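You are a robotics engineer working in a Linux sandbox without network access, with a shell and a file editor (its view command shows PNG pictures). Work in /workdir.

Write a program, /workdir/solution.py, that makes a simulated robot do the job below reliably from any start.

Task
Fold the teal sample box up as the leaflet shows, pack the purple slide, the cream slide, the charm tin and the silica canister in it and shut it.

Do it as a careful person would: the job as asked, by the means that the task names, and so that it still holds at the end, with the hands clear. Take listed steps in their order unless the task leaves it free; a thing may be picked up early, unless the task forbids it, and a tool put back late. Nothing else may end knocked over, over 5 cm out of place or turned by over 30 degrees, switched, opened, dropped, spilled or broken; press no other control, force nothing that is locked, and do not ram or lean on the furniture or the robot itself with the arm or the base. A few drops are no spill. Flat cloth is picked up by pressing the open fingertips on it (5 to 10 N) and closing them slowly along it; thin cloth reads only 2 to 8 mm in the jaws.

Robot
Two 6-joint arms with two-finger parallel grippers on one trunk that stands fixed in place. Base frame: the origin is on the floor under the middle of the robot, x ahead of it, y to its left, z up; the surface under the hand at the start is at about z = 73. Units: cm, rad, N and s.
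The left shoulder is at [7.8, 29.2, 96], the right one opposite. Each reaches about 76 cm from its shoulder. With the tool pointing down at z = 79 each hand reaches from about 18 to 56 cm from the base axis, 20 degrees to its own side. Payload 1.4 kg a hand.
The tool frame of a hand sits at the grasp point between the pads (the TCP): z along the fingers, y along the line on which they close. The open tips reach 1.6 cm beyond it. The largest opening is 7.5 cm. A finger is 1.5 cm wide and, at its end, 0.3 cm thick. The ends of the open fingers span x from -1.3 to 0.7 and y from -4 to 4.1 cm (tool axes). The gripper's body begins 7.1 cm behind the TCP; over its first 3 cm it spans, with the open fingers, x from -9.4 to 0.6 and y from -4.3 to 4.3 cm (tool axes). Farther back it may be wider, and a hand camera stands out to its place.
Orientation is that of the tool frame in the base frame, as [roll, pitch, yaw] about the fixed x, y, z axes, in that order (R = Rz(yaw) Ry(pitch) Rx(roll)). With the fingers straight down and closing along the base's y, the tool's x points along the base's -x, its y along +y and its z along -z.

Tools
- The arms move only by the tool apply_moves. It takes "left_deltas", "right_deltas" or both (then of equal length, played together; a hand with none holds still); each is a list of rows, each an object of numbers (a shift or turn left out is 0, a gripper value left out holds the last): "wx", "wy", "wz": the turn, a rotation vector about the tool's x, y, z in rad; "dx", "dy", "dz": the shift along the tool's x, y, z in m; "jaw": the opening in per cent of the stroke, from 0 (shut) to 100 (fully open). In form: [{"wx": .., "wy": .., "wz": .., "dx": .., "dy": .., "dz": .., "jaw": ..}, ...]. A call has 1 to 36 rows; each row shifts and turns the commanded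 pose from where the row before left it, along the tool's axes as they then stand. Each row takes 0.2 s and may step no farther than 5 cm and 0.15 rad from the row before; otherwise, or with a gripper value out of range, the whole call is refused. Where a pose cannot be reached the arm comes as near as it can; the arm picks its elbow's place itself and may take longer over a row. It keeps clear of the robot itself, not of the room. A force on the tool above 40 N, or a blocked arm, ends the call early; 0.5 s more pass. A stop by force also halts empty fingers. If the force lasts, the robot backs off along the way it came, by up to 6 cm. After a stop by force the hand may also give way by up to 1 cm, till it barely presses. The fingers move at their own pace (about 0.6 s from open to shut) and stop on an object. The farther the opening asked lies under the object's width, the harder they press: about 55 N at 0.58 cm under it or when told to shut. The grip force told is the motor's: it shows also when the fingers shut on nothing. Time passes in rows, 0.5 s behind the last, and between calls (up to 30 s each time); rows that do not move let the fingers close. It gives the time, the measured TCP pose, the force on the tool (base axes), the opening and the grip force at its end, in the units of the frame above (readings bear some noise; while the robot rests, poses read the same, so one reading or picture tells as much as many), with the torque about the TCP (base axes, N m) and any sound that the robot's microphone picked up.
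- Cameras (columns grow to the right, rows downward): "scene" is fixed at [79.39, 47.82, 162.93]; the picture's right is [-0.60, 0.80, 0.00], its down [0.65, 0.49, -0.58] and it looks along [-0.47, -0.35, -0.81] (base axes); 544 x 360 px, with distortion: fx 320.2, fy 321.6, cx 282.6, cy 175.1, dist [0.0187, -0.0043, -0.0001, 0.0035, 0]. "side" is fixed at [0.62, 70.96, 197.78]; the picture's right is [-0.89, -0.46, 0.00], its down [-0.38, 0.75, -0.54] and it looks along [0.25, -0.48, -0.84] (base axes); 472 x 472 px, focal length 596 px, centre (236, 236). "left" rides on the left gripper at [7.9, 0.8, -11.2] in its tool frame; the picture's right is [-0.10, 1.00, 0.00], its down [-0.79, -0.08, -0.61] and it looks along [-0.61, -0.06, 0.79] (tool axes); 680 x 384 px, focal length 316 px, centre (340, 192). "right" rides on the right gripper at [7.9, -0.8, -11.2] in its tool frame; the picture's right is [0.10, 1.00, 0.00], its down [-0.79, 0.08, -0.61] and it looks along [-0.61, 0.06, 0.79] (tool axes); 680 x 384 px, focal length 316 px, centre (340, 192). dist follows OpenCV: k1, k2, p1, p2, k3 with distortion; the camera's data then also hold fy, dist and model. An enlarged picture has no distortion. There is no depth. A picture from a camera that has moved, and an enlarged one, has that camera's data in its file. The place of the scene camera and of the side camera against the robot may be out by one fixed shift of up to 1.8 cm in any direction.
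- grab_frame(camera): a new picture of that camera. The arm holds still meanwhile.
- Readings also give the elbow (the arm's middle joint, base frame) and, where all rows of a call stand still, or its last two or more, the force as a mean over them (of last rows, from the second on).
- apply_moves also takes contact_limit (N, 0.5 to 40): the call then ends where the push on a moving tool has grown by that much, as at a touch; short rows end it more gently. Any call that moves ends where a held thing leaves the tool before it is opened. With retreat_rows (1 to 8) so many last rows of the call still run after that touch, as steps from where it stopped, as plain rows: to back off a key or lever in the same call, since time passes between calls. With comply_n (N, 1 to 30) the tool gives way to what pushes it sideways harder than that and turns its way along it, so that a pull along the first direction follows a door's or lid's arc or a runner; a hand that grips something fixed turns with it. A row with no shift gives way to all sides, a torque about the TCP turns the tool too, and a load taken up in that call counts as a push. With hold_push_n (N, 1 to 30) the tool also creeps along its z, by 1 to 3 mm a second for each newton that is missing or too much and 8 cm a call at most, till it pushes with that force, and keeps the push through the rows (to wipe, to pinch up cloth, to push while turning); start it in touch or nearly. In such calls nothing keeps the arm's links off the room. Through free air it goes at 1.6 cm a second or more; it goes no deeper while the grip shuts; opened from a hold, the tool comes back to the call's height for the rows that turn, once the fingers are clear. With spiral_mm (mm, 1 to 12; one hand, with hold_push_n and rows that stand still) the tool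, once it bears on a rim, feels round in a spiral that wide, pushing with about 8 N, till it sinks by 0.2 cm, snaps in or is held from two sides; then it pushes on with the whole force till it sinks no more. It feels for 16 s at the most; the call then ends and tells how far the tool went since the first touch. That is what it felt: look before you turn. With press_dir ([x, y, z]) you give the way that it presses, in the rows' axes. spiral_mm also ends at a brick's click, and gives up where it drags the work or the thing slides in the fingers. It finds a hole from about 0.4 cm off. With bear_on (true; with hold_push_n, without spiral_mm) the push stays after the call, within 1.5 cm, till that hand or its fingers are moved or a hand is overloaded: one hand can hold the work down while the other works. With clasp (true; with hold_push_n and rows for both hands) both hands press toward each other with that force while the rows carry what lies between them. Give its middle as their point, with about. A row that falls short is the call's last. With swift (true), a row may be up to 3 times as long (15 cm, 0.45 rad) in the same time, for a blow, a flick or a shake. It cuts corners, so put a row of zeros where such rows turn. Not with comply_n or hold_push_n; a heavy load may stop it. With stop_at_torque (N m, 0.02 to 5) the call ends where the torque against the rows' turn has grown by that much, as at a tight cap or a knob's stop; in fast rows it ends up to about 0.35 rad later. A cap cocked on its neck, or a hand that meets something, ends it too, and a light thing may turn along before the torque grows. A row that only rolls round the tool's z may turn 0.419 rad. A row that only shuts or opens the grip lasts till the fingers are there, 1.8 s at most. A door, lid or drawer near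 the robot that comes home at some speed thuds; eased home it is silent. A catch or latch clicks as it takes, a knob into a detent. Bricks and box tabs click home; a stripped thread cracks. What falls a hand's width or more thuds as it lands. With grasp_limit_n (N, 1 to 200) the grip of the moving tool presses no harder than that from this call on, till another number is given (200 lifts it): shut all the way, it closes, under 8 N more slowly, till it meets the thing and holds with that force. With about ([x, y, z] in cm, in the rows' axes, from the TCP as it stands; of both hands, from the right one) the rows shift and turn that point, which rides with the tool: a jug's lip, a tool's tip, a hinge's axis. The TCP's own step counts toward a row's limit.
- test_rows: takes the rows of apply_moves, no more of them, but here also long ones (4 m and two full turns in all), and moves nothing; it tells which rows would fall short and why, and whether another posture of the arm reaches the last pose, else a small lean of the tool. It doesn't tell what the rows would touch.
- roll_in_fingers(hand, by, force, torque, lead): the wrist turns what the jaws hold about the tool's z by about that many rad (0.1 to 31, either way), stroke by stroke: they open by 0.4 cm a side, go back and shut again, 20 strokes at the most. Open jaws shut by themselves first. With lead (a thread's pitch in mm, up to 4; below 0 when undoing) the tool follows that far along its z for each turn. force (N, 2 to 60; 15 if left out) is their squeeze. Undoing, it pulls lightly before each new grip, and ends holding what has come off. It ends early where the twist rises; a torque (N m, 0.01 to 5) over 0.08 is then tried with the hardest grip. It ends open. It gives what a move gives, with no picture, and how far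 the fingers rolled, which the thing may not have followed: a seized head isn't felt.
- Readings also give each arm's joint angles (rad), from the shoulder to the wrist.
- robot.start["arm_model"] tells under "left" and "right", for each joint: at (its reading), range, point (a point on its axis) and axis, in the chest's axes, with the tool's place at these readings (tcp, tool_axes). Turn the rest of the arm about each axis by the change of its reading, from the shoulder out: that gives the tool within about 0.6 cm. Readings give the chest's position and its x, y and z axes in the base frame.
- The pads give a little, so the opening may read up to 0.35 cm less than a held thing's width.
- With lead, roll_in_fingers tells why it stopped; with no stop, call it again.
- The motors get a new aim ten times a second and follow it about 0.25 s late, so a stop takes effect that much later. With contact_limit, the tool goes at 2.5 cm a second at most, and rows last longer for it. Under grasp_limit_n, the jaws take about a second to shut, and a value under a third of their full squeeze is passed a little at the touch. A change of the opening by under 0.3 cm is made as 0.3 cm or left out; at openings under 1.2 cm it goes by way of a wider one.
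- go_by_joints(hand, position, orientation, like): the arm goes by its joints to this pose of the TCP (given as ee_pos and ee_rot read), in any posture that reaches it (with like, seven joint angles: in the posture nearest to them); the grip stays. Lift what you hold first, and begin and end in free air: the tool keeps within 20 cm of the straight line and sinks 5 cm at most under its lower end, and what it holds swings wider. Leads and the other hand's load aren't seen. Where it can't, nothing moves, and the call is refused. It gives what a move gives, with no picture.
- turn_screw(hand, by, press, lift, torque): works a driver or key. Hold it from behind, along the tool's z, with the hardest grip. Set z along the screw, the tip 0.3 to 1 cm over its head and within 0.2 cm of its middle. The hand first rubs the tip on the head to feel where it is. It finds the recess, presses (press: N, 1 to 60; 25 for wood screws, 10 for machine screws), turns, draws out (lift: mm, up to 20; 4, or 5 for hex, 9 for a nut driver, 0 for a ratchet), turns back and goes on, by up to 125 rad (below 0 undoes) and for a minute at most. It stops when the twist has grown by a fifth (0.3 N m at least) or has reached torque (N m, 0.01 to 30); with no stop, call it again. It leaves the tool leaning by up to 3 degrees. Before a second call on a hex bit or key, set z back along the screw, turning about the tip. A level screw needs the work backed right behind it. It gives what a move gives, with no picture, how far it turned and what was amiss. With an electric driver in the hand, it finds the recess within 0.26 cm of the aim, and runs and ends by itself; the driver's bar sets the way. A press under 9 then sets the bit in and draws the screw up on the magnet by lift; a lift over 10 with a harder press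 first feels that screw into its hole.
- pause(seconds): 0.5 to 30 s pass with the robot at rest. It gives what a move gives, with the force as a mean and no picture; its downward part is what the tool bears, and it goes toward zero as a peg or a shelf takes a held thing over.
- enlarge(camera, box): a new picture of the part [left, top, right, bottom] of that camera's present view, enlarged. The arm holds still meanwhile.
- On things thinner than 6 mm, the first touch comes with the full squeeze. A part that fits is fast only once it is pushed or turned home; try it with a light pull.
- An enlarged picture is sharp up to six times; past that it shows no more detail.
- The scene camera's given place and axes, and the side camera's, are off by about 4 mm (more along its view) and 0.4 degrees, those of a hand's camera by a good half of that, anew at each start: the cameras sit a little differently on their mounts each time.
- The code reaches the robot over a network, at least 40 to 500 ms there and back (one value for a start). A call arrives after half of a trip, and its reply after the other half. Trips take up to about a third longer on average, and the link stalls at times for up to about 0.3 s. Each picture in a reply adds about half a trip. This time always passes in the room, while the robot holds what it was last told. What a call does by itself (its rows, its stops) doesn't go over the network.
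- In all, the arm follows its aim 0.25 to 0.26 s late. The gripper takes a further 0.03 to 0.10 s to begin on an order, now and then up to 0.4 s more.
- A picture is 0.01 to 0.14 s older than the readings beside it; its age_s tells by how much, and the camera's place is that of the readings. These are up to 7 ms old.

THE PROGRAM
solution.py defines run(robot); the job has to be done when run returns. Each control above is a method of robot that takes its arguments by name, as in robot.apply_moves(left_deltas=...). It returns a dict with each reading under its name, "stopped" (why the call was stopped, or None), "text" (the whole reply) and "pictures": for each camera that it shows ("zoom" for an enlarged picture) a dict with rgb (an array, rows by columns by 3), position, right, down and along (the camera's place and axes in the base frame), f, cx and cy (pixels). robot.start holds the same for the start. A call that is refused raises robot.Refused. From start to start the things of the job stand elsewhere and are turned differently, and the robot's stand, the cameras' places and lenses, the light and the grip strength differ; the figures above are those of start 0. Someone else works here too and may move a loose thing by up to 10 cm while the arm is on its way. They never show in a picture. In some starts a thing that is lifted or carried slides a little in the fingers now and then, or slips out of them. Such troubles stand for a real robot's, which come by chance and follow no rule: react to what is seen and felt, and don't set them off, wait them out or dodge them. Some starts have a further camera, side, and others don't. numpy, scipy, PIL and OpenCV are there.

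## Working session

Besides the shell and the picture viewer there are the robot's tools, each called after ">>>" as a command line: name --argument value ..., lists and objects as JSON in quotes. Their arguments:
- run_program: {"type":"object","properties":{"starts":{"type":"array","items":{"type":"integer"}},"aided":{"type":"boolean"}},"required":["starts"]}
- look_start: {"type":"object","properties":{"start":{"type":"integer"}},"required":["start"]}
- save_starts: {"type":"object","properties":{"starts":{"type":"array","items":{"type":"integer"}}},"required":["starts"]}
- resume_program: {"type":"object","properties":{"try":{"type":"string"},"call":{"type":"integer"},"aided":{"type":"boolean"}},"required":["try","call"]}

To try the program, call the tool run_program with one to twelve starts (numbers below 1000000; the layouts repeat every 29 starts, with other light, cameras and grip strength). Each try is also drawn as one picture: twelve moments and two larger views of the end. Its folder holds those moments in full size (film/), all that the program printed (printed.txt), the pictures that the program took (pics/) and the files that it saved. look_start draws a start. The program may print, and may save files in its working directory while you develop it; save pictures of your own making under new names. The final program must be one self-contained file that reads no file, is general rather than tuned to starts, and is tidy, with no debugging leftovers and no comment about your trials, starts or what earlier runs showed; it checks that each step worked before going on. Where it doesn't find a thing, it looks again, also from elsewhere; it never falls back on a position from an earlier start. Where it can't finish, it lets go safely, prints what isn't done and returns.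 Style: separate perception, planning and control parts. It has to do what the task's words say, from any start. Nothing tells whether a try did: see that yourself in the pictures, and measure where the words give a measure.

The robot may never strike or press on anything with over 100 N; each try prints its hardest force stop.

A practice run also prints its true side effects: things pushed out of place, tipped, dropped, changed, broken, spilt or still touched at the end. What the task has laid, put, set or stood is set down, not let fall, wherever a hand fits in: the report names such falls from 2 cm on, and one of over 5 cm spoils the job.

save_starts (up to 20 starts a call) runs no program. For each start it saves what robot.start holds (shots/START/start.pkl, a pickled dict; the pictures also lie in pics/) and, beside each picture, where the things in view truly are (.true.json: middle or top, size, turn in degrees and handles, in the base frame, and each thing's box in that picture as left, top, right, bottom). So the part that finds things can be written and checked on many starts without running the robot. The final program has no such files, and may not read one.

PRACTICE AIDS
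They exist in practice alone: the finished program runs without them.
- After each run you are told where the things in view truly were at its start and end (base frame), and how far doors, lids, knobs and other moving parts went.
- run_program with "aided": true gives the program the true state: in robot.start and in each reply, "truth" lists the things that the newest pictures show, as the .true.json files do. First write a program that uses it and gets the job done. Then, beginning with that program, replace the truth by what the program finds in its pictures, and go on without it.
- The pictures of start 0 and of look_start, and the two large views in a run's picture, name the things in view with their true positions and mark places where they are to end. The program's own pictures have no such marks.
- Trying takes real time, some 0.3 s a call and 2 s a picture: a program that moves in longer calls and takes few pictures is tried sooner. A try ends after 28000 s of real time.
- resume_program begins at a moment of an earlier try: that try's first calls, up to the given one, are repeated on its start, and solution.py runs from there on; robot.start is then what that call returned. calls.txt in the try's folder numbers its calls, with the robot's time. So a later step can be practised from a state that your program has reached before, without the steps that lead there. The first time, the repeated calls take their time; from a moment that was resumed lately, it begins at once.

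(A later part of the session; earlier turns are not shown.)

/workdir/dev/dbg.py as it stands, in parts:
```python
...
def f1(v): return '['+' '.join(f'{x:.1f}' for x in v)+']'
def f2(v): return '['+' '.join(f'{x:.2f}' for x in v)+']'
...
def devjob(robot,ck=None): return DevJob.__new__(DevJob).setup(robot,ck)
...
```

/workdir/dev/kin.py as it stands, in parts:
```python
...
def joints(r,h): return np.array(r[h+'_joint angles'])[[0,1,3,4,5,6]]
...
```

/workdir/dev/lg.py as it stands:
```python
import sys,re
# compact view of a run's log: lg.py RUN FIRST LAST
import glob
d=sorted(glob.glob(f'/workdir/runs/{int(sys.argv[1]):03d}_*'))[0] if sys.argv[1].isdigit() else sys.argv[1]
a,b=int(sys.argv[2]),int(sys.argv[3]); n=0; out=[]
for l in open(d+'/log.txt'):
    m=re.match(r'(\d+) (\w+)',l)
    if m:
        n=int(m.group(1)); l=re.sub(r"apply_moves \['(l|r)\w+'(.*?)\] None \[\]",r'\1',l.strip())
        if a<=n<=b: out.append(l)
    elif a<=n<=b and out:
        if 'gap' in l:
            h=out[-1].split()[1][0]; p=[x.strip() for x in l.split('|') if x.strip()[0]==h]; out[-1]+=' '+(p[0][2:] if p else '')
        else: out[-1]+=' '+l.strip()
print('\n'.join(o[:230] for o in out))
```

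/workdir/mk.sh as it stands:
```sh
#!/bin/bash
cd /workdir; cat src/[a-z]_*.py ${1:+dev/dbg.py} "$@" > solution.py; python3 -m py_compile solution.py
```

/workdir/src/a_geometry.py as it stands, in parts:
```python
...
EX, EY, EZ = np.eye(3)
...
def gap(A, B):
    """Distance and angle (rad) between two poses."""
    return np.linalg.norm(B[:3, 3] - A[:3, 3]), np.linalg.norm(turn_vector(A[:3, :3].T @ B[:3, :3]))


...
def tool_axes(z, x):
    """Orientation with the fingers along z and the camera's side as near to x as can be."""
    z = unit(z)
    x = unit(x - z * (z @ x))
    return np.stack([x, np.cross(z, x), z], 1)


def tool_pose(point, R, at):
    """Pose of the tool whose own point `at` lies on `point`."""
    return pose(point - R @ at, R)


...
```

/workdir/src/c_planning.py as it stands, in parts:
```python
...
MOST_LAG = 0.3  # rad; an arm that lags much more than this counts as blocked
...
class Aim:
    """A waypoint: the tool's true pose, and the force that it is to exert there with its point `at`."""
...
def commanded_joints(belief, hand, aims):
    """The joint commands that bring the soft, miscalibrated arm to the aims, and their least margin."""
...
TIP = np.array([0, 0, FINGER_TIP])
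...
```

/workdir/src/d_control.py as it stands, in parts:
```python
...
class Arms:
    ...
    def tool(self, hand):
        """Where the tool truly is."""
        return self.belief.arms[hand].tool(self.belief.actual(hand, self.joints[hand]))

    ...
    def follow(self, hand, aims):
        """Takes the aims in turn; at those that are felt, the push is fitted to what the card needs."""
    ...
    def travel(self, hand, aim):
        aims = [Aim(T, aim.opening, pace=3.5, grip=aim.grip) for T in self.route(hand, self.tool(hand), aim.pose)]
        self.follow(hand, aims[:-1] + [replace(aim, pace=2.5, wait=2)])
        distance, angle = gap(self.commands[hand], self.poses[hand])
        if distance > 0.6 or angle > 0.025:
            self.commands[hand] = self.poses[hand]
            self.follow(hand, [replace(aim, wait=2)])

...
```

>>> resume_program --try "053_start4" --call 306 --aided true

```text
start 4: the program crashed; ended at 968 s after 38 calls; force stops 0; side effects: none; picture: runs/054_start4/film.png
truly, at the start (base frame, cm): teal sample box middle [41.2, 5.8, 73.1], turned -179.0 degrees; purple slide middle [29.1, 44.7, 75.2], turned -108.0 degrees; teal sample box inside top [41.2, 5.6, 73.3], turned -179.0 degrees; cream slide middle [52.5, 45.4, 75.2], turned 34.0 degrees; charm tin middle [26.9, -25.5, 74.1], turned 13.0 degrees; silica canister middle [43.0, -36.8, 74.5], turned 57.0 degrees; teal sample box inner wall middle [41.0, 22.9, 73.1], turned to -0.0 degrees (shut 90.0, open 0.0); teal sample box right front ear middle [27.5, 15.8, 73.1], turned to -0.0 degrees (shut 90.0, open 0.0); teal sample box wall top middle [41.0, 19.7, 73.1], turned to -0.0 degrees (shut 90.0, open 0.0); teal sample box front wall middle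 [41.1, 16.4, 73.1], turned to -0.0 degrees (shut 90.0, open 0.0); teal sample box right side middle [27.6, 5.6, 73.1], turned to 0.0 degrees (shut 90.0, open 0.0); teal sample box right back ear middle [27.8, -4.7, 73.1], turned to 0.0 degrees (shut 90.0, open 0.0); teal sample box right lid wing middle [29.1, -15.5, 73.1], turned to 0.0 degrees (shut 90.0, open 0.0); teal sample box left front ear middle [54.7, 16.2, 73.1], turned to -0.0 degrees (shut 90.0, open 0.0); teal sample box back wall middle [41.4, -4.8, 73.1], turned to -0.0 degrees (shut 90.0, open 0.0); teal sample box lid middle [41.5, -14.9, 73.1], turned to -0.0 degrees (shut 90.0, open 0.0)
truly, at the end (base frame, cm): teal sample box middle [41.0, 5.6, 73.2], turned -178.0 degrees; purple slide middle [29.1, 44.7, 75.2], turned -108.0 degrees; teal sample box inside top [41.0, 5.4, 73.3], turned -178.0 degrees; cream slide middle [52.5, 45.4, 75.2], turned 34.0 degrees; charm tin middle [26.9, -25.5, 74.1], turned 13.0 degrees; silica canister middle [43.0, -36.8, 74.5], turned 57.0 degrees; teal sample box left lid wing middle [53.9, -15.2, 73.9], turned to 20.2 degrees (shut 90.0, open 0.0); teal sample box lid middle [41.5, -15.2, 73.1], turned to 0.1 degrees (shut 90.0, open 0.0); teal sample box left back ear middle [49.0, -2.3, 76.1], turned to 75.4 degrees (shut 90.0, open 0.0); teal sample box lid flap middle [41.8, -24.8, 73.2], turned to 0.2 degrees (shut 90.0, open 0.0); teal sample box back wall middle [41.3, -5.1, 73.2], turned to -0.1 degrees (shut 90.0, open 0.0); teal sample box left side middle [51.7, 5.8, 76.1], turned to 89.7 degrees (shut 90.0, open 0.0); teal sample box right lid wing middle [31.5, -15.8, 75.4], turned to 94.6 degrees (shut 90.0, open 0.0); teal sample box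 right back ear middle [33.5, -2.5, 76.1], turned to 79.2 degrees (shut 90.0, open 0.0); teal sample box wall top middle [40.8, 12.9, 79.1], turned to 83.5 degrees (shut 90.0, open 0.0); teal sample box inner wall middle [40.8, 12.5, 76.2], turned to 95.7 degrees (shut 90.0, open 0.0)
truly, parts that move: teal sample box inner wall turns from 90 (shut) to 0 (open) degrees: -0 at the start, -0 to 109.8 on the way, 95.7 at the end; teal sample box right front ear turns from 90 (shut) to 0 (open) degrees: -0 at the start, -0 to -0 on the way, -0 at the end; teal sample box wall top turns from 90 (shut) to 0 (open) degrees: -0 at the start, -0 to 83.5 on the way, 83.5 at the end; teal sample box front wall turns from 90 (shut) to 0 (open) degrees: -0 at the start, -0 to 90 on the way, 89.6 at the end; teal sample box right side turns from 90 (shut) to 0 (open) degrees: 0 at the start, 0 to 90.2 on the way, 90.1 at the end; teal sample box right back ear turns from 90 (shut) to 0 (open) degrees: 0 at the start, 0 to 79.4 on the way, 79.2 at the end; teal sample box right lid wing turns from 90 (shut) to 0 (open) degrees: 0 at the start, 0 to 172 on the way, 94.6 at the end; teal sample box left front ear turns from 90 (shut) to 0 (open) degrees: -0 at the start, -0 to -0 on the way, -0 at the end
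right m=-0.07 p=[12.7 22.2 2.0] z=[-0.04 -0.26 -0.97] x=[0.00 -0.97 0.26]
 317 [41.0 5.6 -178.0] be+=79 be-=75 w+=24
right m=-0.21 p=[11.2 23.5 3.5] z=[-0.30 -0.50 -0.81] x=[-0.17 0.87 -0.47] | left m=-0.00 p=[5.5 10.7 1.8] z=[-0.42 0.27 -0.87] x=[0.73 -0.46 -0.50]
 336 [41.1 5.6 -178.0] be+=79 be-=75 w+=95
CK wing+ call 336
   call 344 stopped in row 36 (right hand): the arm was blocked (hand on something outside); the commanded pose is now the measured one []
Traceback (most recent call last):
  File "solution.py", line 1358, in run
    st=j.make(lifting_strokes(j.box,n,(-1,0,1))); print(desc(st,j.box)); j.look(st.hand); j.sync()
  File "solution.py", line 1217, in make
    self.arms.follow(stroke.hand, self.begin(stroke, place))
    ~~~~~~~~~~~~~~~~^^^^^^^^^^^^^^^^^^^^^^^^^^^^^^^^^^^^^^^^
  File "solution.py", line 1075, in follow
    self.pass_through(hand, batch)
    ~~~~~~~~~~~~~~~~~^^^^^^^^^^^^^
  File "solution.py", line 1084, in pass_through
    self.play(hand, path, grip)
    ~~~~~~~~~^^^^^^^^^^^^^^^^^^
  File "solution.py", line 1106, in play
    raise Stopped(why)
<run_path>.Stopped: stopped in row 36 (right hand): the arm was blocked (hand on something outside); the commanded pose is now the measured one
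```

```bash
cd /workdir && python3 dev/lg.py 54 337 344 | cut -c1-260; grep -h -B1 -A1 "blocked" runs/*/log.txt | cut -c1-170 | tail -40
```

```text
337 l [41.1 5.6 -178.0] be+=79 be-=75? w+=95 gap 0.4 1d F[2.1 -0.0 0.4] w6.0
338 test []
339 r [41.1 5.6 -178.0] be+=79 be-=75 w+=95 gap 0.4 1d F[0.2 0.3 0.6] w6.59 look right 0.97
341 r [41.1 5.6 -178.0] be+=79 be-=75 w+=95 gap 7.5 7d F[-4.5 -0.2 19.9] w6.58
342 r [41.3 5.5 -178.0] be+=79 be-=75 w+=95 w-=8 gap 8.5 14d F[-0.7 0.2 16.4] w1.5
343 r [41.2 5.5 -178.0] be+=79 be-=75 w+=95 w-=8 gap 5.6 5d F[-3.0 -0.9 14.2] w6.56
344 apply_moves ['right_deltas', 'grasp_limit_n'] stopped in row 36 (right hand): the arm was blocked (hand on something outside); the commanded pose is now the measured one [] [41.0 5.6 -178.0] be+=79 be-=75 w+=95 w-=20 
42 apply_moves ['left_deltas'] None [] [41.3 5.8 -179.0] s+=72 fe+=-1 be+=-1?
43 apply_moves ['left_deltas', 'grasp_limit_n'] stopped in row 28 (left hand): the arm was blocked (hand on something outside); the commanded pose is now the measured one
--
      l gap 12.7 21d F[2.7 0.0 17.3] w6.14 | r gap 0.2 0d F[1.8 -0.5 -0.5] w7.5
52 apply_moves ['left_deltas'] stopped in row 5 (left hand): the arm was blocked (hand on something outside); the commanded pose is now the measured one [] [41.3 5.8 -179
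      l gap 16.7 30d F[1.1 -1.5 -0.5] w3.01 | r gap 0.2 0d F[1.4 0.1 0.7] w7.5
--
      l gap 12.3 21d F[3.2 -0.8 16.6] w6.37 | r gap 0.2 0d F[1.5 -1.0 -0.1] w7.5
48 apply_moves ['left_deltas'] stopped in row 6 (left hand): the arm was blocked (hand on something outside); the commanded pose is now the measured one [] [41.3 5.9 -179
      l gap 14.3 26d F[0.9 0.2 0.0] w2.58 | r gap 0.2 0d F[-1.4 -1.3 0.7] w7.5
--
      l gap 0.1 3d F[1.0 0.1 0.2] w7.5 | r gap 6.8 6d F[-4.0 -0.3 17.4] w6.59
73 apply_moves ['right_deltas', 'grasp_limit_n'] stopped in row 26 (right hand): the arm was blocked (hand on something outside); the commanded pose is now the measured o
      l gap 0.1 3d F[-0.2 -0.1 0.6] w7.5 | r gap 13.9 25d F[0.9 0.6 -0.4] w0.96
--
      l gap 0.0 1d F[0.0 0.1 -0.6] w7.5 | r gap 6.8 6d F[-1.0 0.4 18.7] w6.58
104 apply_moves ['right_deltas', 'grasp_limit_n'] stopped in row 19 (right hand): the arm was blocked; the commanded pose is now the measured one [] [41.0 5.7 -179.0] s+=
      l gap 0.1 1d F[0.8 0.8 0.1] w7.5 | r gap 11.9 22d F[-1.3 -1.4 0.3] w4.45
--
      l gap 7.3 5d F[-2.4 0.0 31.2] w0.9 | r gap 0.0 0d F[0.0 0.3 0.1] w5.95
298 apply_moves ['left_deltas'] stopped in row 5 (left hand): the arm was blocked; the commanded pose is now the measured one [] [41.1 5.7 -178.0] front=90 top=81 inner=9
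      l gap 9.7 5d F[-4.6 1.4 37.6] w0.9 | r gap 0.1 0d F[-0.3 0.0 -0.0] w5.95
--
      l gap 0.3 1d F[0.9 -0.3 0.1] w6.0 | r gap 5.6 5d F[-3.0 -0.9 14.2] w6.56
344 apply_moves ['right_deltas', 'grasp_limit_n'] stopped in row 36 (right hand): the arm was blocked (hand on something outside); the commanded pose is now the measured 
      l gap 0.4 1d F[1.1 -0.0 0.2] w6.0 | r gap 10.1 18d F[3.0 0.8 9.4] w4.51
```

```bash
cd /workdir && cat > dev/y2.py <<'EOF'
def run(robot):
    j=devjob(robot,'/workdir/runs/053_start4/ck_locked.pkl'); h='right'; arm=j.belief.arms[h]
    for p,z,rate in(((50,-44,73),(0,0,-1),1),((50,-44,73),(.45,0,-1),1),((50,-44,73),(0,-.5,-1),1),((34,-44,73),(0,0,-1),1),((50,-44,73),(.45,0,-1),5)):
        R=tool_axes(z,-EX); A=lambda up,f,**k: Aim(tool_pose(np.array(p)+up*EZ,R,TIP),0,None,-f*EZ,TIP,**k)
        j.arms.travel(h,A(4,0)); j.arms.follow(h,[A(0,2,wait=2)])
        global MOST_LAG; MOST_LAG=9
        for f in range(6,39,2*rate if rate==1 else 8):
            q0=j.arms.joints[h]; cmd=commanded_joints(j.belief,h,[A(0,f)])[0][0]
            try: j.arms.follow(h,[A(0,f,wait=1,pace=1.0 if rate==1 else 2.5)])
            except Stopped as e:
                print(p,z,'f',f,str(e)[:60],'lag',f2(cmd-q0),f2(gap(arm.tool(cmd),arm.tool(q0))),'last',last); break
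            last=f2(cmd-j.arms.joints[h])
        else: print(p,z,'no stop',last,f1(j.arms.reading[h+'_ft_force']))
        j.arms.follow(h,[A(0,0,pace=2),A(5,0,pace=2)])
EOF
./mk.sh dev/y2.py
```

```text
(no output)
```

>>> resume_program --try "053_start4" --call 306 --aided true

```text
start 4: the program ran to its end; ended at 966 s after 84 calls; force stops 0; side effects: none; picture: runs/055_start4/film.png
truly, at the start (base frame, cm): teal sample box middle [41.2, 5.8, 73.1], turned -179.0 degrees; purple slide middle [29.1, 44.7, 75.2], turned -108.0 degrees; teal sample box inside top [41.2, 5.6, 73.3], turned -179.0 degrees; cream slide middle [52.5, 45.4, 75.2], turned 34.0 degrees; charm tin middle [26.9, -25.5, 74.1], turned 13.0 degrees; silica canister middle [43.0, -36.8, 74.5], turned 57.0 degrees; teal sample box inner wall middle [41.0, 22.9, 73.1], turned to -0.0 degrees (shut 90.0, open 0.0); teal sample box right front ear middle [27.5, 15.8, 73.1], turned to -0.0 degrees (shut 90.0, open 0.0); teal sample box wall top middle [41.0, 19.7, 73.1], turned to -0.0 degrees (shut 90.0, open 0.0); teal sample box front wall middle [41.1, 16.4, 73.1], turned to -0.0 degrees (shut 90.0, open 0.0); teal sample box right side middle [27.6, 5.6, 73.1], turned to 0.0 degrees (shut 90.0, open 0.0); teal sample box right back ear middle [27.8, -4.7, 73.1], turned to 0.0 degrees (shut 90.0, open 0.0); teal sample box right lid wing middle [29.1, -15.5, 73.1], turned to 0.0 degrees (shut 90.0, open 0.0); teal sample box left front ear middle [54.7, 16.2, 73.1], turned to -0.0 degrees (shut 90.0, open 0.0); teal sample box back wall middle [41.4, -4.8, 73.1], turned to -0.0 degrees (shut 90.0, open 0.0); teal sample box lid middle [41.5, -14.9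, 73.1], turned to -0.0 degrees (shut 90.0, open 0.0)
truly, at the end (base frame, cm): teal sample box middle [41.1, 5.6, 73.2], turned -178.0 degrees; purple slide middle [29.1, 44.7, 75.2], turned -108.0 degrees; teal sample box inside top [41.1, 5.4, 73.3], turned -178.0 degrees; cream slide middle [52.5, 45.4, 75.2], turned 34.0 degrees; charm tin middle [26.9, -25.5, 74.1], turned 13.0 degrees; silica canister middle [43.0, -36.8, 74.5], turned 57.0 degrees; teal sample box lid flap middle [42.2, -24.8, 73.1], turned to 0.0 degrees (shut 90.0, open 0.0); teal sample box lid middle [41.8, -15.1, 73.1], turned to 0.1 degrees (shut 90.0, open 0.0); teal sample box left lid wing middle [54.3, -15.1, 73.2], turned to 0.1 degrees (shut 90.0, open 0.0); teal sample box wall top middle [40.8, 12.9, 79.1], turned to 83.5 degrees (shut 90.0, open 0.0); teal sample box front wall middle [40.8, 13.2, 76.1], turned to 89.6 degrees (shut 90.0, open 0.0); teal sample box inner wall middle [40.8, 12.5, 76.2], turned to 95.7 degrees (shut 90.0, open 0.0); teal sample box right lid wing middle [29.4, -15.9, 73.2], turned to 0.1 degrees (shut 90.0, open 0.0); teal sample box right side middle [30.5, 5.2, 76.1], turned to 90.2 degrees (shut 90.0, open 0.0); teal sample box back wall middle [41.5, -5.1, 73.2], turned to -0.1 degrees (shut 90.0, open 0.0); teal sample box left side middle [51.7, 5.9, 76.1], turned to 89.8 degrees (shut 90.0, open 0.0)
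truly, parts that move: teal sample box inner wall turns from 90 (shut) to 0 (open) degrees: -0 at the start, -0 to 95.7 on the way, 95.7 at the end; teal sample box right front ear turns from 90 (shut) to 0 (open) degrees: -0 at the start, -0 to -0 on the way, -0 at the end; teal sample box wall top turns from 90 (shut) to 0 (open) degrees: -0 at the start, -0 to 83.5 on the way, 83.5 at the end; teal sample box front wall turns from 90 (shut) to 0 (open) degrees: -0 at the start, -0 to 89.6 on the way, 89.6 at the end; teal sample box right side turns from 90 (shut) to 0 (open) degrees: 0 at the start, 0 to 90.2 on the way, 90.2 at the end; teal sample box right back ear turns from 90 (shut) to 0 (open) degrees: 0 at the start, 0 to 79.3 on the way, 79.3 at the end; teal sample box right lid wing turns from 90 (shut) to 0 (open) degrees: 0 at the start, 0 to 0.1 on the way, 0.1 at the end; teal sample box left front ear turns from 90 (shut) to 0 (open) degrees: -0 at the start, -0 to -0 on the way, -0 at the end
   call 323 stopped in row 2 (right hand): the arm was blocked (hand on something outside); the commanded pose is now the measured one []
(50, -44, 73) (0, 0, -1) f 34 stopped in row 2 (right hand): the arm was blocked (hand on  lag [0.00 0.19 0.08 -0.15 0.04 -0.00] [10.88 0.13] last [0.00 0.18 0.07 -0.14 0.04 -0.00]
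   call 341 stopped in row 3 (right hand): the arm was blocked (hand on something outside); the commanded pose is now the measured one []
(50, -44, 73) (0.45, 0, -1) f 32 stopped in row 3 (right hand): the arm was blocked (hand on  lag [0.00 0.18 0.11 0.16 -0.02 -0.00] [15.46 0.45] last [0.00 0.17 0.10 0.15 -0.02 -0.00]
   call 360 stopped in row 1 (right hand): the arm was blocked (hand on something outside); the commanded pose is now the measured one []
(50, -44, 73) (0, -0.5, -1) f 34 stopped in row 1 (right hand): the arm was blocked (hand on  lag [0.00 0.18 0.09 -0.12 0.31 0.06] [13.05 0.34] last [0.00 0.17 0.09 -0.11 0.29 0.06]
(34, -44, 73) (0, 0, -1) no stop [-0.00 0.13 0.06 -0.17 0.06 0.00] [1.3 -1.5 38.0]
   call 389 stopped in row 3 (right hand): the arm was blocked (hand on something outside); the commanded pose is now the measured one []
(50, -44, 73) (0.45, 0, -1) f 38 stopped in row 3 (right hand): the arm was blocked (hand on  lag [0.00 0.22 0.12 0.21 -0.03 -0.00] [18.39 0.55] last [0.00 0.17 0.09 0.16 -0.02 -0.00]
```

```bash
cd /workdir && wc -l src/*.py dev/*.py && cat src/a_geometry.py
```

```text
  342 src/a_geometry.py
  280 src/b_perception.py
  380 src/c_planning.py
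  135 src/d_control.py
   91 src/e_task.py
    8 dev/all.py
   83 dev/base.py
  124 dev/dbg.py
   37 dev/kin.py
   15 dev/lg.py
   30 dev/model.py
   14 dev/mont.py
  115 dev/see.py
   41 dev/x0.py
   17 dev/x1.py
   34 dev/x2.py
   18 dev/x3.py
   15 dev/x4.py
   27 dev/x5.py
   17 dev/x6.py
   22 dev/x7.py
   19 dev/xp.py
    9 dev/y1.py
   14 dev/y2.py
 1887 total
"""Folds the teal sample box, packs the four samples into it and shuts it.

Parts: geometry (frames, the box, the arms), perception, planning, control and the task itself.
Lengths are in cm, forces in N; angles are in degrees except for joint angles and rotation vectors.
"""
import itertools
import math
import re
from dataclasses import dataclass, replace

import cv2
import numpy as np
from scipy.spatial.transform import Rotation

HANDS = ("left", "right")
TABLE = 73.0
EX, EY, EZ = np.eye(3)


class Unfinished(Exception):
    """A step could not be brought to its end."""


def other(hand):
    return HANDS[1 - HANDS.index(hand)]


# ======================================================================================================
# Geometry: frames
# ======================================================================================================

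def unit(v):
    v = np.asarray(v, float)
    return v / np.linalg.norm(v, axis=-1, keepdims=True)


def sin(degrees):
    return np.sin(np.radians(degrees))


def cos(degrees):
    return np.cos(np.radians(degrees))


def wrapped(degrees):
    return (degrees + 180) % 360 - 180


def turned(vector):
    """Rotation matrix of a rotation vector."""
    return cv2.Rodrigues(np.array(vector, float))[0]


def turn_vector(R):
    return Rotation.from_matrix(R).as_rotvec()


def rotation(axis, degrees):
    return turned(unit(axis) * math.radians(degrees))


def pose(position=(0, 0, 0), R=np.eye(3)):
    T = np.eye(4)
    T[:3, :3], T[:3, 3] = R, position
    return T


def inverse(T):
    return pose(-T[:3, :3].T @ T[:3, 3], T[:3, :3].T)


def moved(T, points):
    return np.asarray(points, float) @ T[:3, :3].T + T[:3, 3]


def swung(point, axis, degrees):
    """The motion that turns things about a line."""
    R = rotation(axis, degrees)
    return pose(point - R @ point, R)


def shifted(T, by):
    return pose(T[:3, 3] + by, T[:3, :3])


def between(A, B, share):
    turn = turn_vector(A[:3, :3].T @ B[:3, :3])
    return pose(A[:3, 3] + (B[:3, 3] - A[:3, 3]) * share, A[:3, :3] @ turned(turn * share))


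def gap(A, B):
    """Distance and angle (rad) between two poses."""
    return np.linalg.norm(B[:3, 3] - A[:3, 3]), np.linalg.norm(turn_vector(A[:3, :3].T @ B[:3, :3]))


def flat_pose(x, y, yaw):
    return pose((x, y, TABLE), rotation(EZ, yaw))


def heading(v):
    return math.degrees(math.atan2(v[1], v[0]))


def toward(degrees):
    return np.array([cos(degrees), sin(degrees), 0.0])


def tool_axes(z, x):
    """Orientation with the fingers along z and the camera's side as near to x as can be."""
    z = unit(z)
    x = unit(x - z * (z @ x))
    return np.stack([x, np.cross(z, x), z], 1)


def tool_pose(point, R, at):
    """Pose of the tool whose own point `at` lies on `point`."""
    return pose(point - R @ at, R)


# ======================================================================================================
# Geometry: the box. Its frame lies under the middle of the base, x along the front wall, y to the lid.
# ======================================================================================================

CARD = 0.25
WALL = 5.9
HALF_LENGTH, HALF_WIDTH = 10.65, 7.65


@dataclass
class Panel:
    """A panel of the flat blank; it folds up about `axis` through `hinge`, which lie on its parent."""
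    parent: str
    hinge: tuple
    axis: tuple
    outline: np.ndarray


def blank_panels():
    def symmetric(*half):
        return np.array([*half, *((-x, y) for x, y in reversed(half))])

    def mirrored(points, sx, sy=1):
        return (np.array(points) * (sx, sy))[::sx * sy]

    panels = {
        "base": Panel("", (0, 0), (0, 0), symmetric((10.65, -7.65), (10.65, 7.65))),
        "front": Panel("base", (0, -7.65), (-1, 0), symmetric((10.75, -13.575), (10.75, -8.2), (10.65, -7.65))),
        "top": Panel("front", (0, -13.575), (-1, 0), symmetric((10.38, -14.225), (10.38, -13.575))),
        "inner": Panel("top", (0, -14.225), (-1, 0), symmetric(
            (4.15, -19.83), (4.35, -20.1), (7.35, -20.1), (7.55, -19.83), (10.08, -19.83), (10.38, -14.225))),
        "back": Panel("base", (0, 7.65), (1, 0), symmetric((10.65, 7.65), (10.65, 13.575))),
        "lid": Panel("back", (0, 13.575), (1, 0), symmetric((10.21, 13.575), (10.21, 27.87))),
        "flap": Panel("lid", (0, 27.87), (1, 0), symmetric((9.7, 27.87), (8.45, 32.87))),
    }
    side = [(10.65, -7.33), (16.56, -7.33), (16.56, 7.33), (10.65, 7.33)]
    ear = [(10.93, 7.33), (16.38, 7.33), (16.38, 11.3), (15.38, 13.27), (10.93, 13.27)]
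    wing = [(10.21, 14.25), (11.2, 14.45), (12.2, 15.1), (13.2, 16.25), (14.2, 17.8), (15.22, 19.8),
            (15.22, 25.2), (10.21, 27.2)]
    for s, sign in ((1, "+"), (-1, "-")):
        panels["side" + sign] = Panel("base", (10.65 * s, 0), (0, -s), mirrored(side, s))
        panels["front ear" + sign] = Panel("side" + sign, (13.65 * s, -7.33), (-1, 0), mirrored(ear, s, -1))
        panels["back ear" + sign] = Panel("side" + sign, (13.65 * s, 7.33), (1, 0), mirrored(ear, s))
        panels["wing" + sign] = Panel("lid", (10.21 * s, 22.0), (0, -s), mirrored(wing, s))
    return panels


PANELS = blank_panels()
CREASES = [name for name in PANELS if name != "base"]


def creases_under(name):
    """The creases that move a panel, its own first."""
    return [] if name == "base" else [name] + creases_under(PANELS[name].parent)


def edge_samples(outline, step):
    """Points along a polygon, and the direction of the edge at each."""
    points, directions = [], []
    for a, b in zip(outline, np.roll(outline, -1, 0)):
        count = int(np.linalg.norm(b - a) / step)
        points += [a + (b - a) * (i + 0.5) / count for i in range(count)]
        directions += [unit(b - a)] * count
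    return np.array(points), np.array(directions)


def surface_samples(outline):
    low, high = outline.min(0), outline.max(0)
    grid = itertools.product(np.arange(low[0] + 1, high[0], 1.8), np.arange(low[1] + 1, high[1], 1.8))
    contour = outline.astype(np.float32)
    inside = [p for p in grid if cv2.pointPolygonTest(contour, p, False) > 0]
    return np.vstack([outline, edge_samples(outline, 0.8)[0], np.reshape(inside, (-1, 2))])


def lifted(points, z):
    return np.c_[points, np.full(len(points), z)]


SURFACES = {name: lifted(surface_samples(panel.outline), CARD / 2) for name, panel in PANELS.items()}


class Box:
    """The box at one moment: where it lies and how far each crease is folded."""

    def __init__(self, place, angles=None):
        self.place = place
        self.angles = {name: 0.0 for name in CREASES} | (angles or {})
        self.frames = {"base": place}
        for name in CREASES:
            panel = PANELS[name]
            fold = swung(np.array([*panel.hinge, CARD / 2]), (*panel.axis, 0), self.angles[name])
            self.frames[name] = self.frames[panel.parent] @ fold

    def folded(self, angles):
        return Box(self.place, self.angles | angles)

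    def point(self, x, y, z=0.0, on="base"):
        return moved(self.frames[on], (x, y, z))

    def direction(self, v, on="base"):
        return self.frames[on][:3, :3] @ v

    def crease(self, name):
        """A point on a crease and its axis."""
        panel = PANELS[name]
        return self.point(*panel.hinge, CARD / 2, panel.parent), self.direction((*panel.axis, 0), panel.parent)

    def fold_axes(self, name):
        """A point on a crease, its axis, the way the unfolded panel points, and the parent's inner normal."""
        point, axis = self.crease(name)
        up = self.direction(EZ, PANELS[name].parent)
        return point, axis, np.cross(up, axis), up

    def cloud(self, without=()):
        return np.vstack([moved(self.frames[name], SURFACES[name]) for name in PANELS if name not in without])


# ======================================================================================================
# Geometry: the arms
# ======================================================================================================

FINGER_TIP = 1.6
FULL_OPENING = 7.5
MOTOR_GIVE = 1 / np.array([80, 80, 80, 10, 10, 10])  # rad per N m, seen in the readings
LINK_GIVE = np.radians([0, 0.05, 0.1, 0.6, 0.6, 0.3])  # rad per N m, hidden from the readings


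def about(axis, angles):
    """Rotation matrices about the x, y or z axis (0, 1, 2) for an array of angles (rad)."""
    R = np.zeros(np.shape(angles) + (3, 3))
    i, j = (axis + 1) % 3, (axis + 2) % 3
    R[..., axis, axis] = 1
    R[..., i, i] = R[..., j, j] = np.cos(angles)
    R[..., j, i] = np.sin(angles)
    R[..., i, j] = -np.sin(angles)
    return R


class Kinematics:
    """An arm in closed form: a swivel, three pitch joints in one plane, a wrist yaw and a roll.

    Joint values count from the stretched, level arm. All methods take arrays of joints or poses too.
    """

    def __init__(self, start, hand):
        model = start["arm_model"][hand]
        used = [i for i, (low, high) in enumerate(model["range"]) if high > low]
        chest = pose(start["chest position"], np.array(start["chest axes"]).T)
        points = moved(chest, np.array(model["point"])[used])
        axes = unit(np.array(model["axis"])[used] @ chest[:3, :3].T)
        tool = chest @ pose(model["tcp"], Rotation.from_matrix(np.array(model["tool_axes"]).T).as_matrix())

        wrist = points[5] + axes[5] * ((points[4] - points[5]) @ axes[5])
        self.foot = points[0] * (1, 1, 0)
        swivel = math.radians(heading(wrist - self.foot))
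        plane = (np.array([*points[1:4], wrist]) - self.foot) @ about(2, swivel)
        self.shoulder = plane[0] * (1, 0, 1)
        links = np.diff(plane, axis=0)
        self.lengths = np.hypot(links[:, 0], links[:, 2])
        pitches = np.arctan2(-links[:, 2], links[:, 0])
        R = about(2, swivel) @ about(1, pitches[2])
        fingers = tool[:3, 2] @ R
        yaw = math.atan2(fingers[1], fingers[0])
        self.flange = inverse(pose(wrist, R @ about(2, yaw))) @ tool

        joints = np.array([swivel, *np.diff(pitches, prepend=0), yaw, 0])
        signs = np.sign((self.chain(joints)[2] * axes).sum(1))
        travel = np.array(model["range"])[used] - np.array(model["at"])[used, None]
        self.low, self.high = np.sort(joints[:, None] + signs[:, None] * travel, axis=1).T

    def chain(self, q):
        """The tool's pose, a point on each joint's axis, and the axes."""
        swivel = about(2, q[..., 0])
        points = [self.foot + 0 * swivel[..., 0], self.foot + swivel @ self.shoulder]
        for length, pitch in zip(self.lengths, np.moveaxis(np.cumsum(q[..., 1:4], -1), -1, 0)):
            link = swivel @ about(1, pitch)
            points.append(points[-1] + length * link[..., 0])
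        T = np.zeros(q.shape[:-1] + (4, 4))
        T[..., :3, :3] = link @ about(2, q[..., 4]) @ about(0, q[..., 5])
        T[..., :3, 3], T[..., 3, 3] = points[-1], 1
        axes = [swivel[..., 2], *[swivel[..., 1]] * 3, link[..., 2], T[..., :3, 0]]
        return T @ self.flange, np.stack(points + points[-1:], -2), np.stack(axes, -2)

    def tool(self, q):
        return self.chain(q)[0]

    def solve(self, T):
        """Joints for a pose, and the margin (rad) to the nearest limit: below zero it is out of reach."""
        T = T @ inverse(self.flange)
        wrist = T[..., :3, 3] - self.foot
        swivel = np.arctan2(wrist[..., 1], wrist[..., 0])
        R = about(2, -swivel) @ T[..., :3, :3]
        pitch = np.arctan2(-R[..., 2, 0], R[..., 0, 0])
        yaw = np.arcsin(np.clip(R[..., 1, 0], -1, 1))
        rest = about(2, -yaw) @ about(1, -pitch) @ R
        roll = np.arctan2(rest[..., 2, 1], rest[..., 1, 1])
        upper, fore, hand = self.lengths
        out = np.hypot(wrist[..., 0], wrist[..., 1]) - self.shoulder[0] - hand * np.cos(pitch)
        up = wrist[..., 2] - self.shoulder[2] + hand * np.sin(pitch)
        span = np.hypot(out, up)
        elbow = np.arccos(np.clip((span ** 2 - upper ** 2 - fore ** 2) / (2 * upper * fore), -1, 1))
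        shoulder = np.arctan2(-up, out) - np.arctan2(fore * np.sin(elbow), upper + fore * np.cos(elbow))
        q = np.stack([swivel, shoulder, elbow, pitch - shoulder - elbow, yaw, roll], -1)
        middle = (self.low + self.high) / 2
        q = (q - middle + np.pi) % (2 * np.pi) - np.pi + middle
        margin = np.minimum(q - self.low, self.high - q).min(-1)
        return q, np.minimum(margin, (upper + fore - 0.5 - span) / 8)

    def jacobian(self, q, point):
        """Motion of a point that rides on the tool (3 rows) and turn of the tool (3 rows), per joint."""
        _, points, axes = self.chain(q)
        return np.vstack([np.cross(axes, point - points).T, axes.T])

    def torques(self, q, at, force):
        """Joint torques (N m) of a force at a point given in the tool's frame."""
        T, points, axes = self.chain(q)
        point = (T[..., :3, :3] @ np.asarray(at, float)[..., None])[..., 0] + T[..., :3, 3]
        moments = np.cross(point[..., None, :] - points, np.asarray(force, float)[..., None, :])
        return (moments * axes).sum(-1) / 100

    def sag(self, q):
        """How far the gripper's weight bends the links."""
        return LINK_GIVE * self.torques(q, (-4.4, 0, -10), -9 * EZ)
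```

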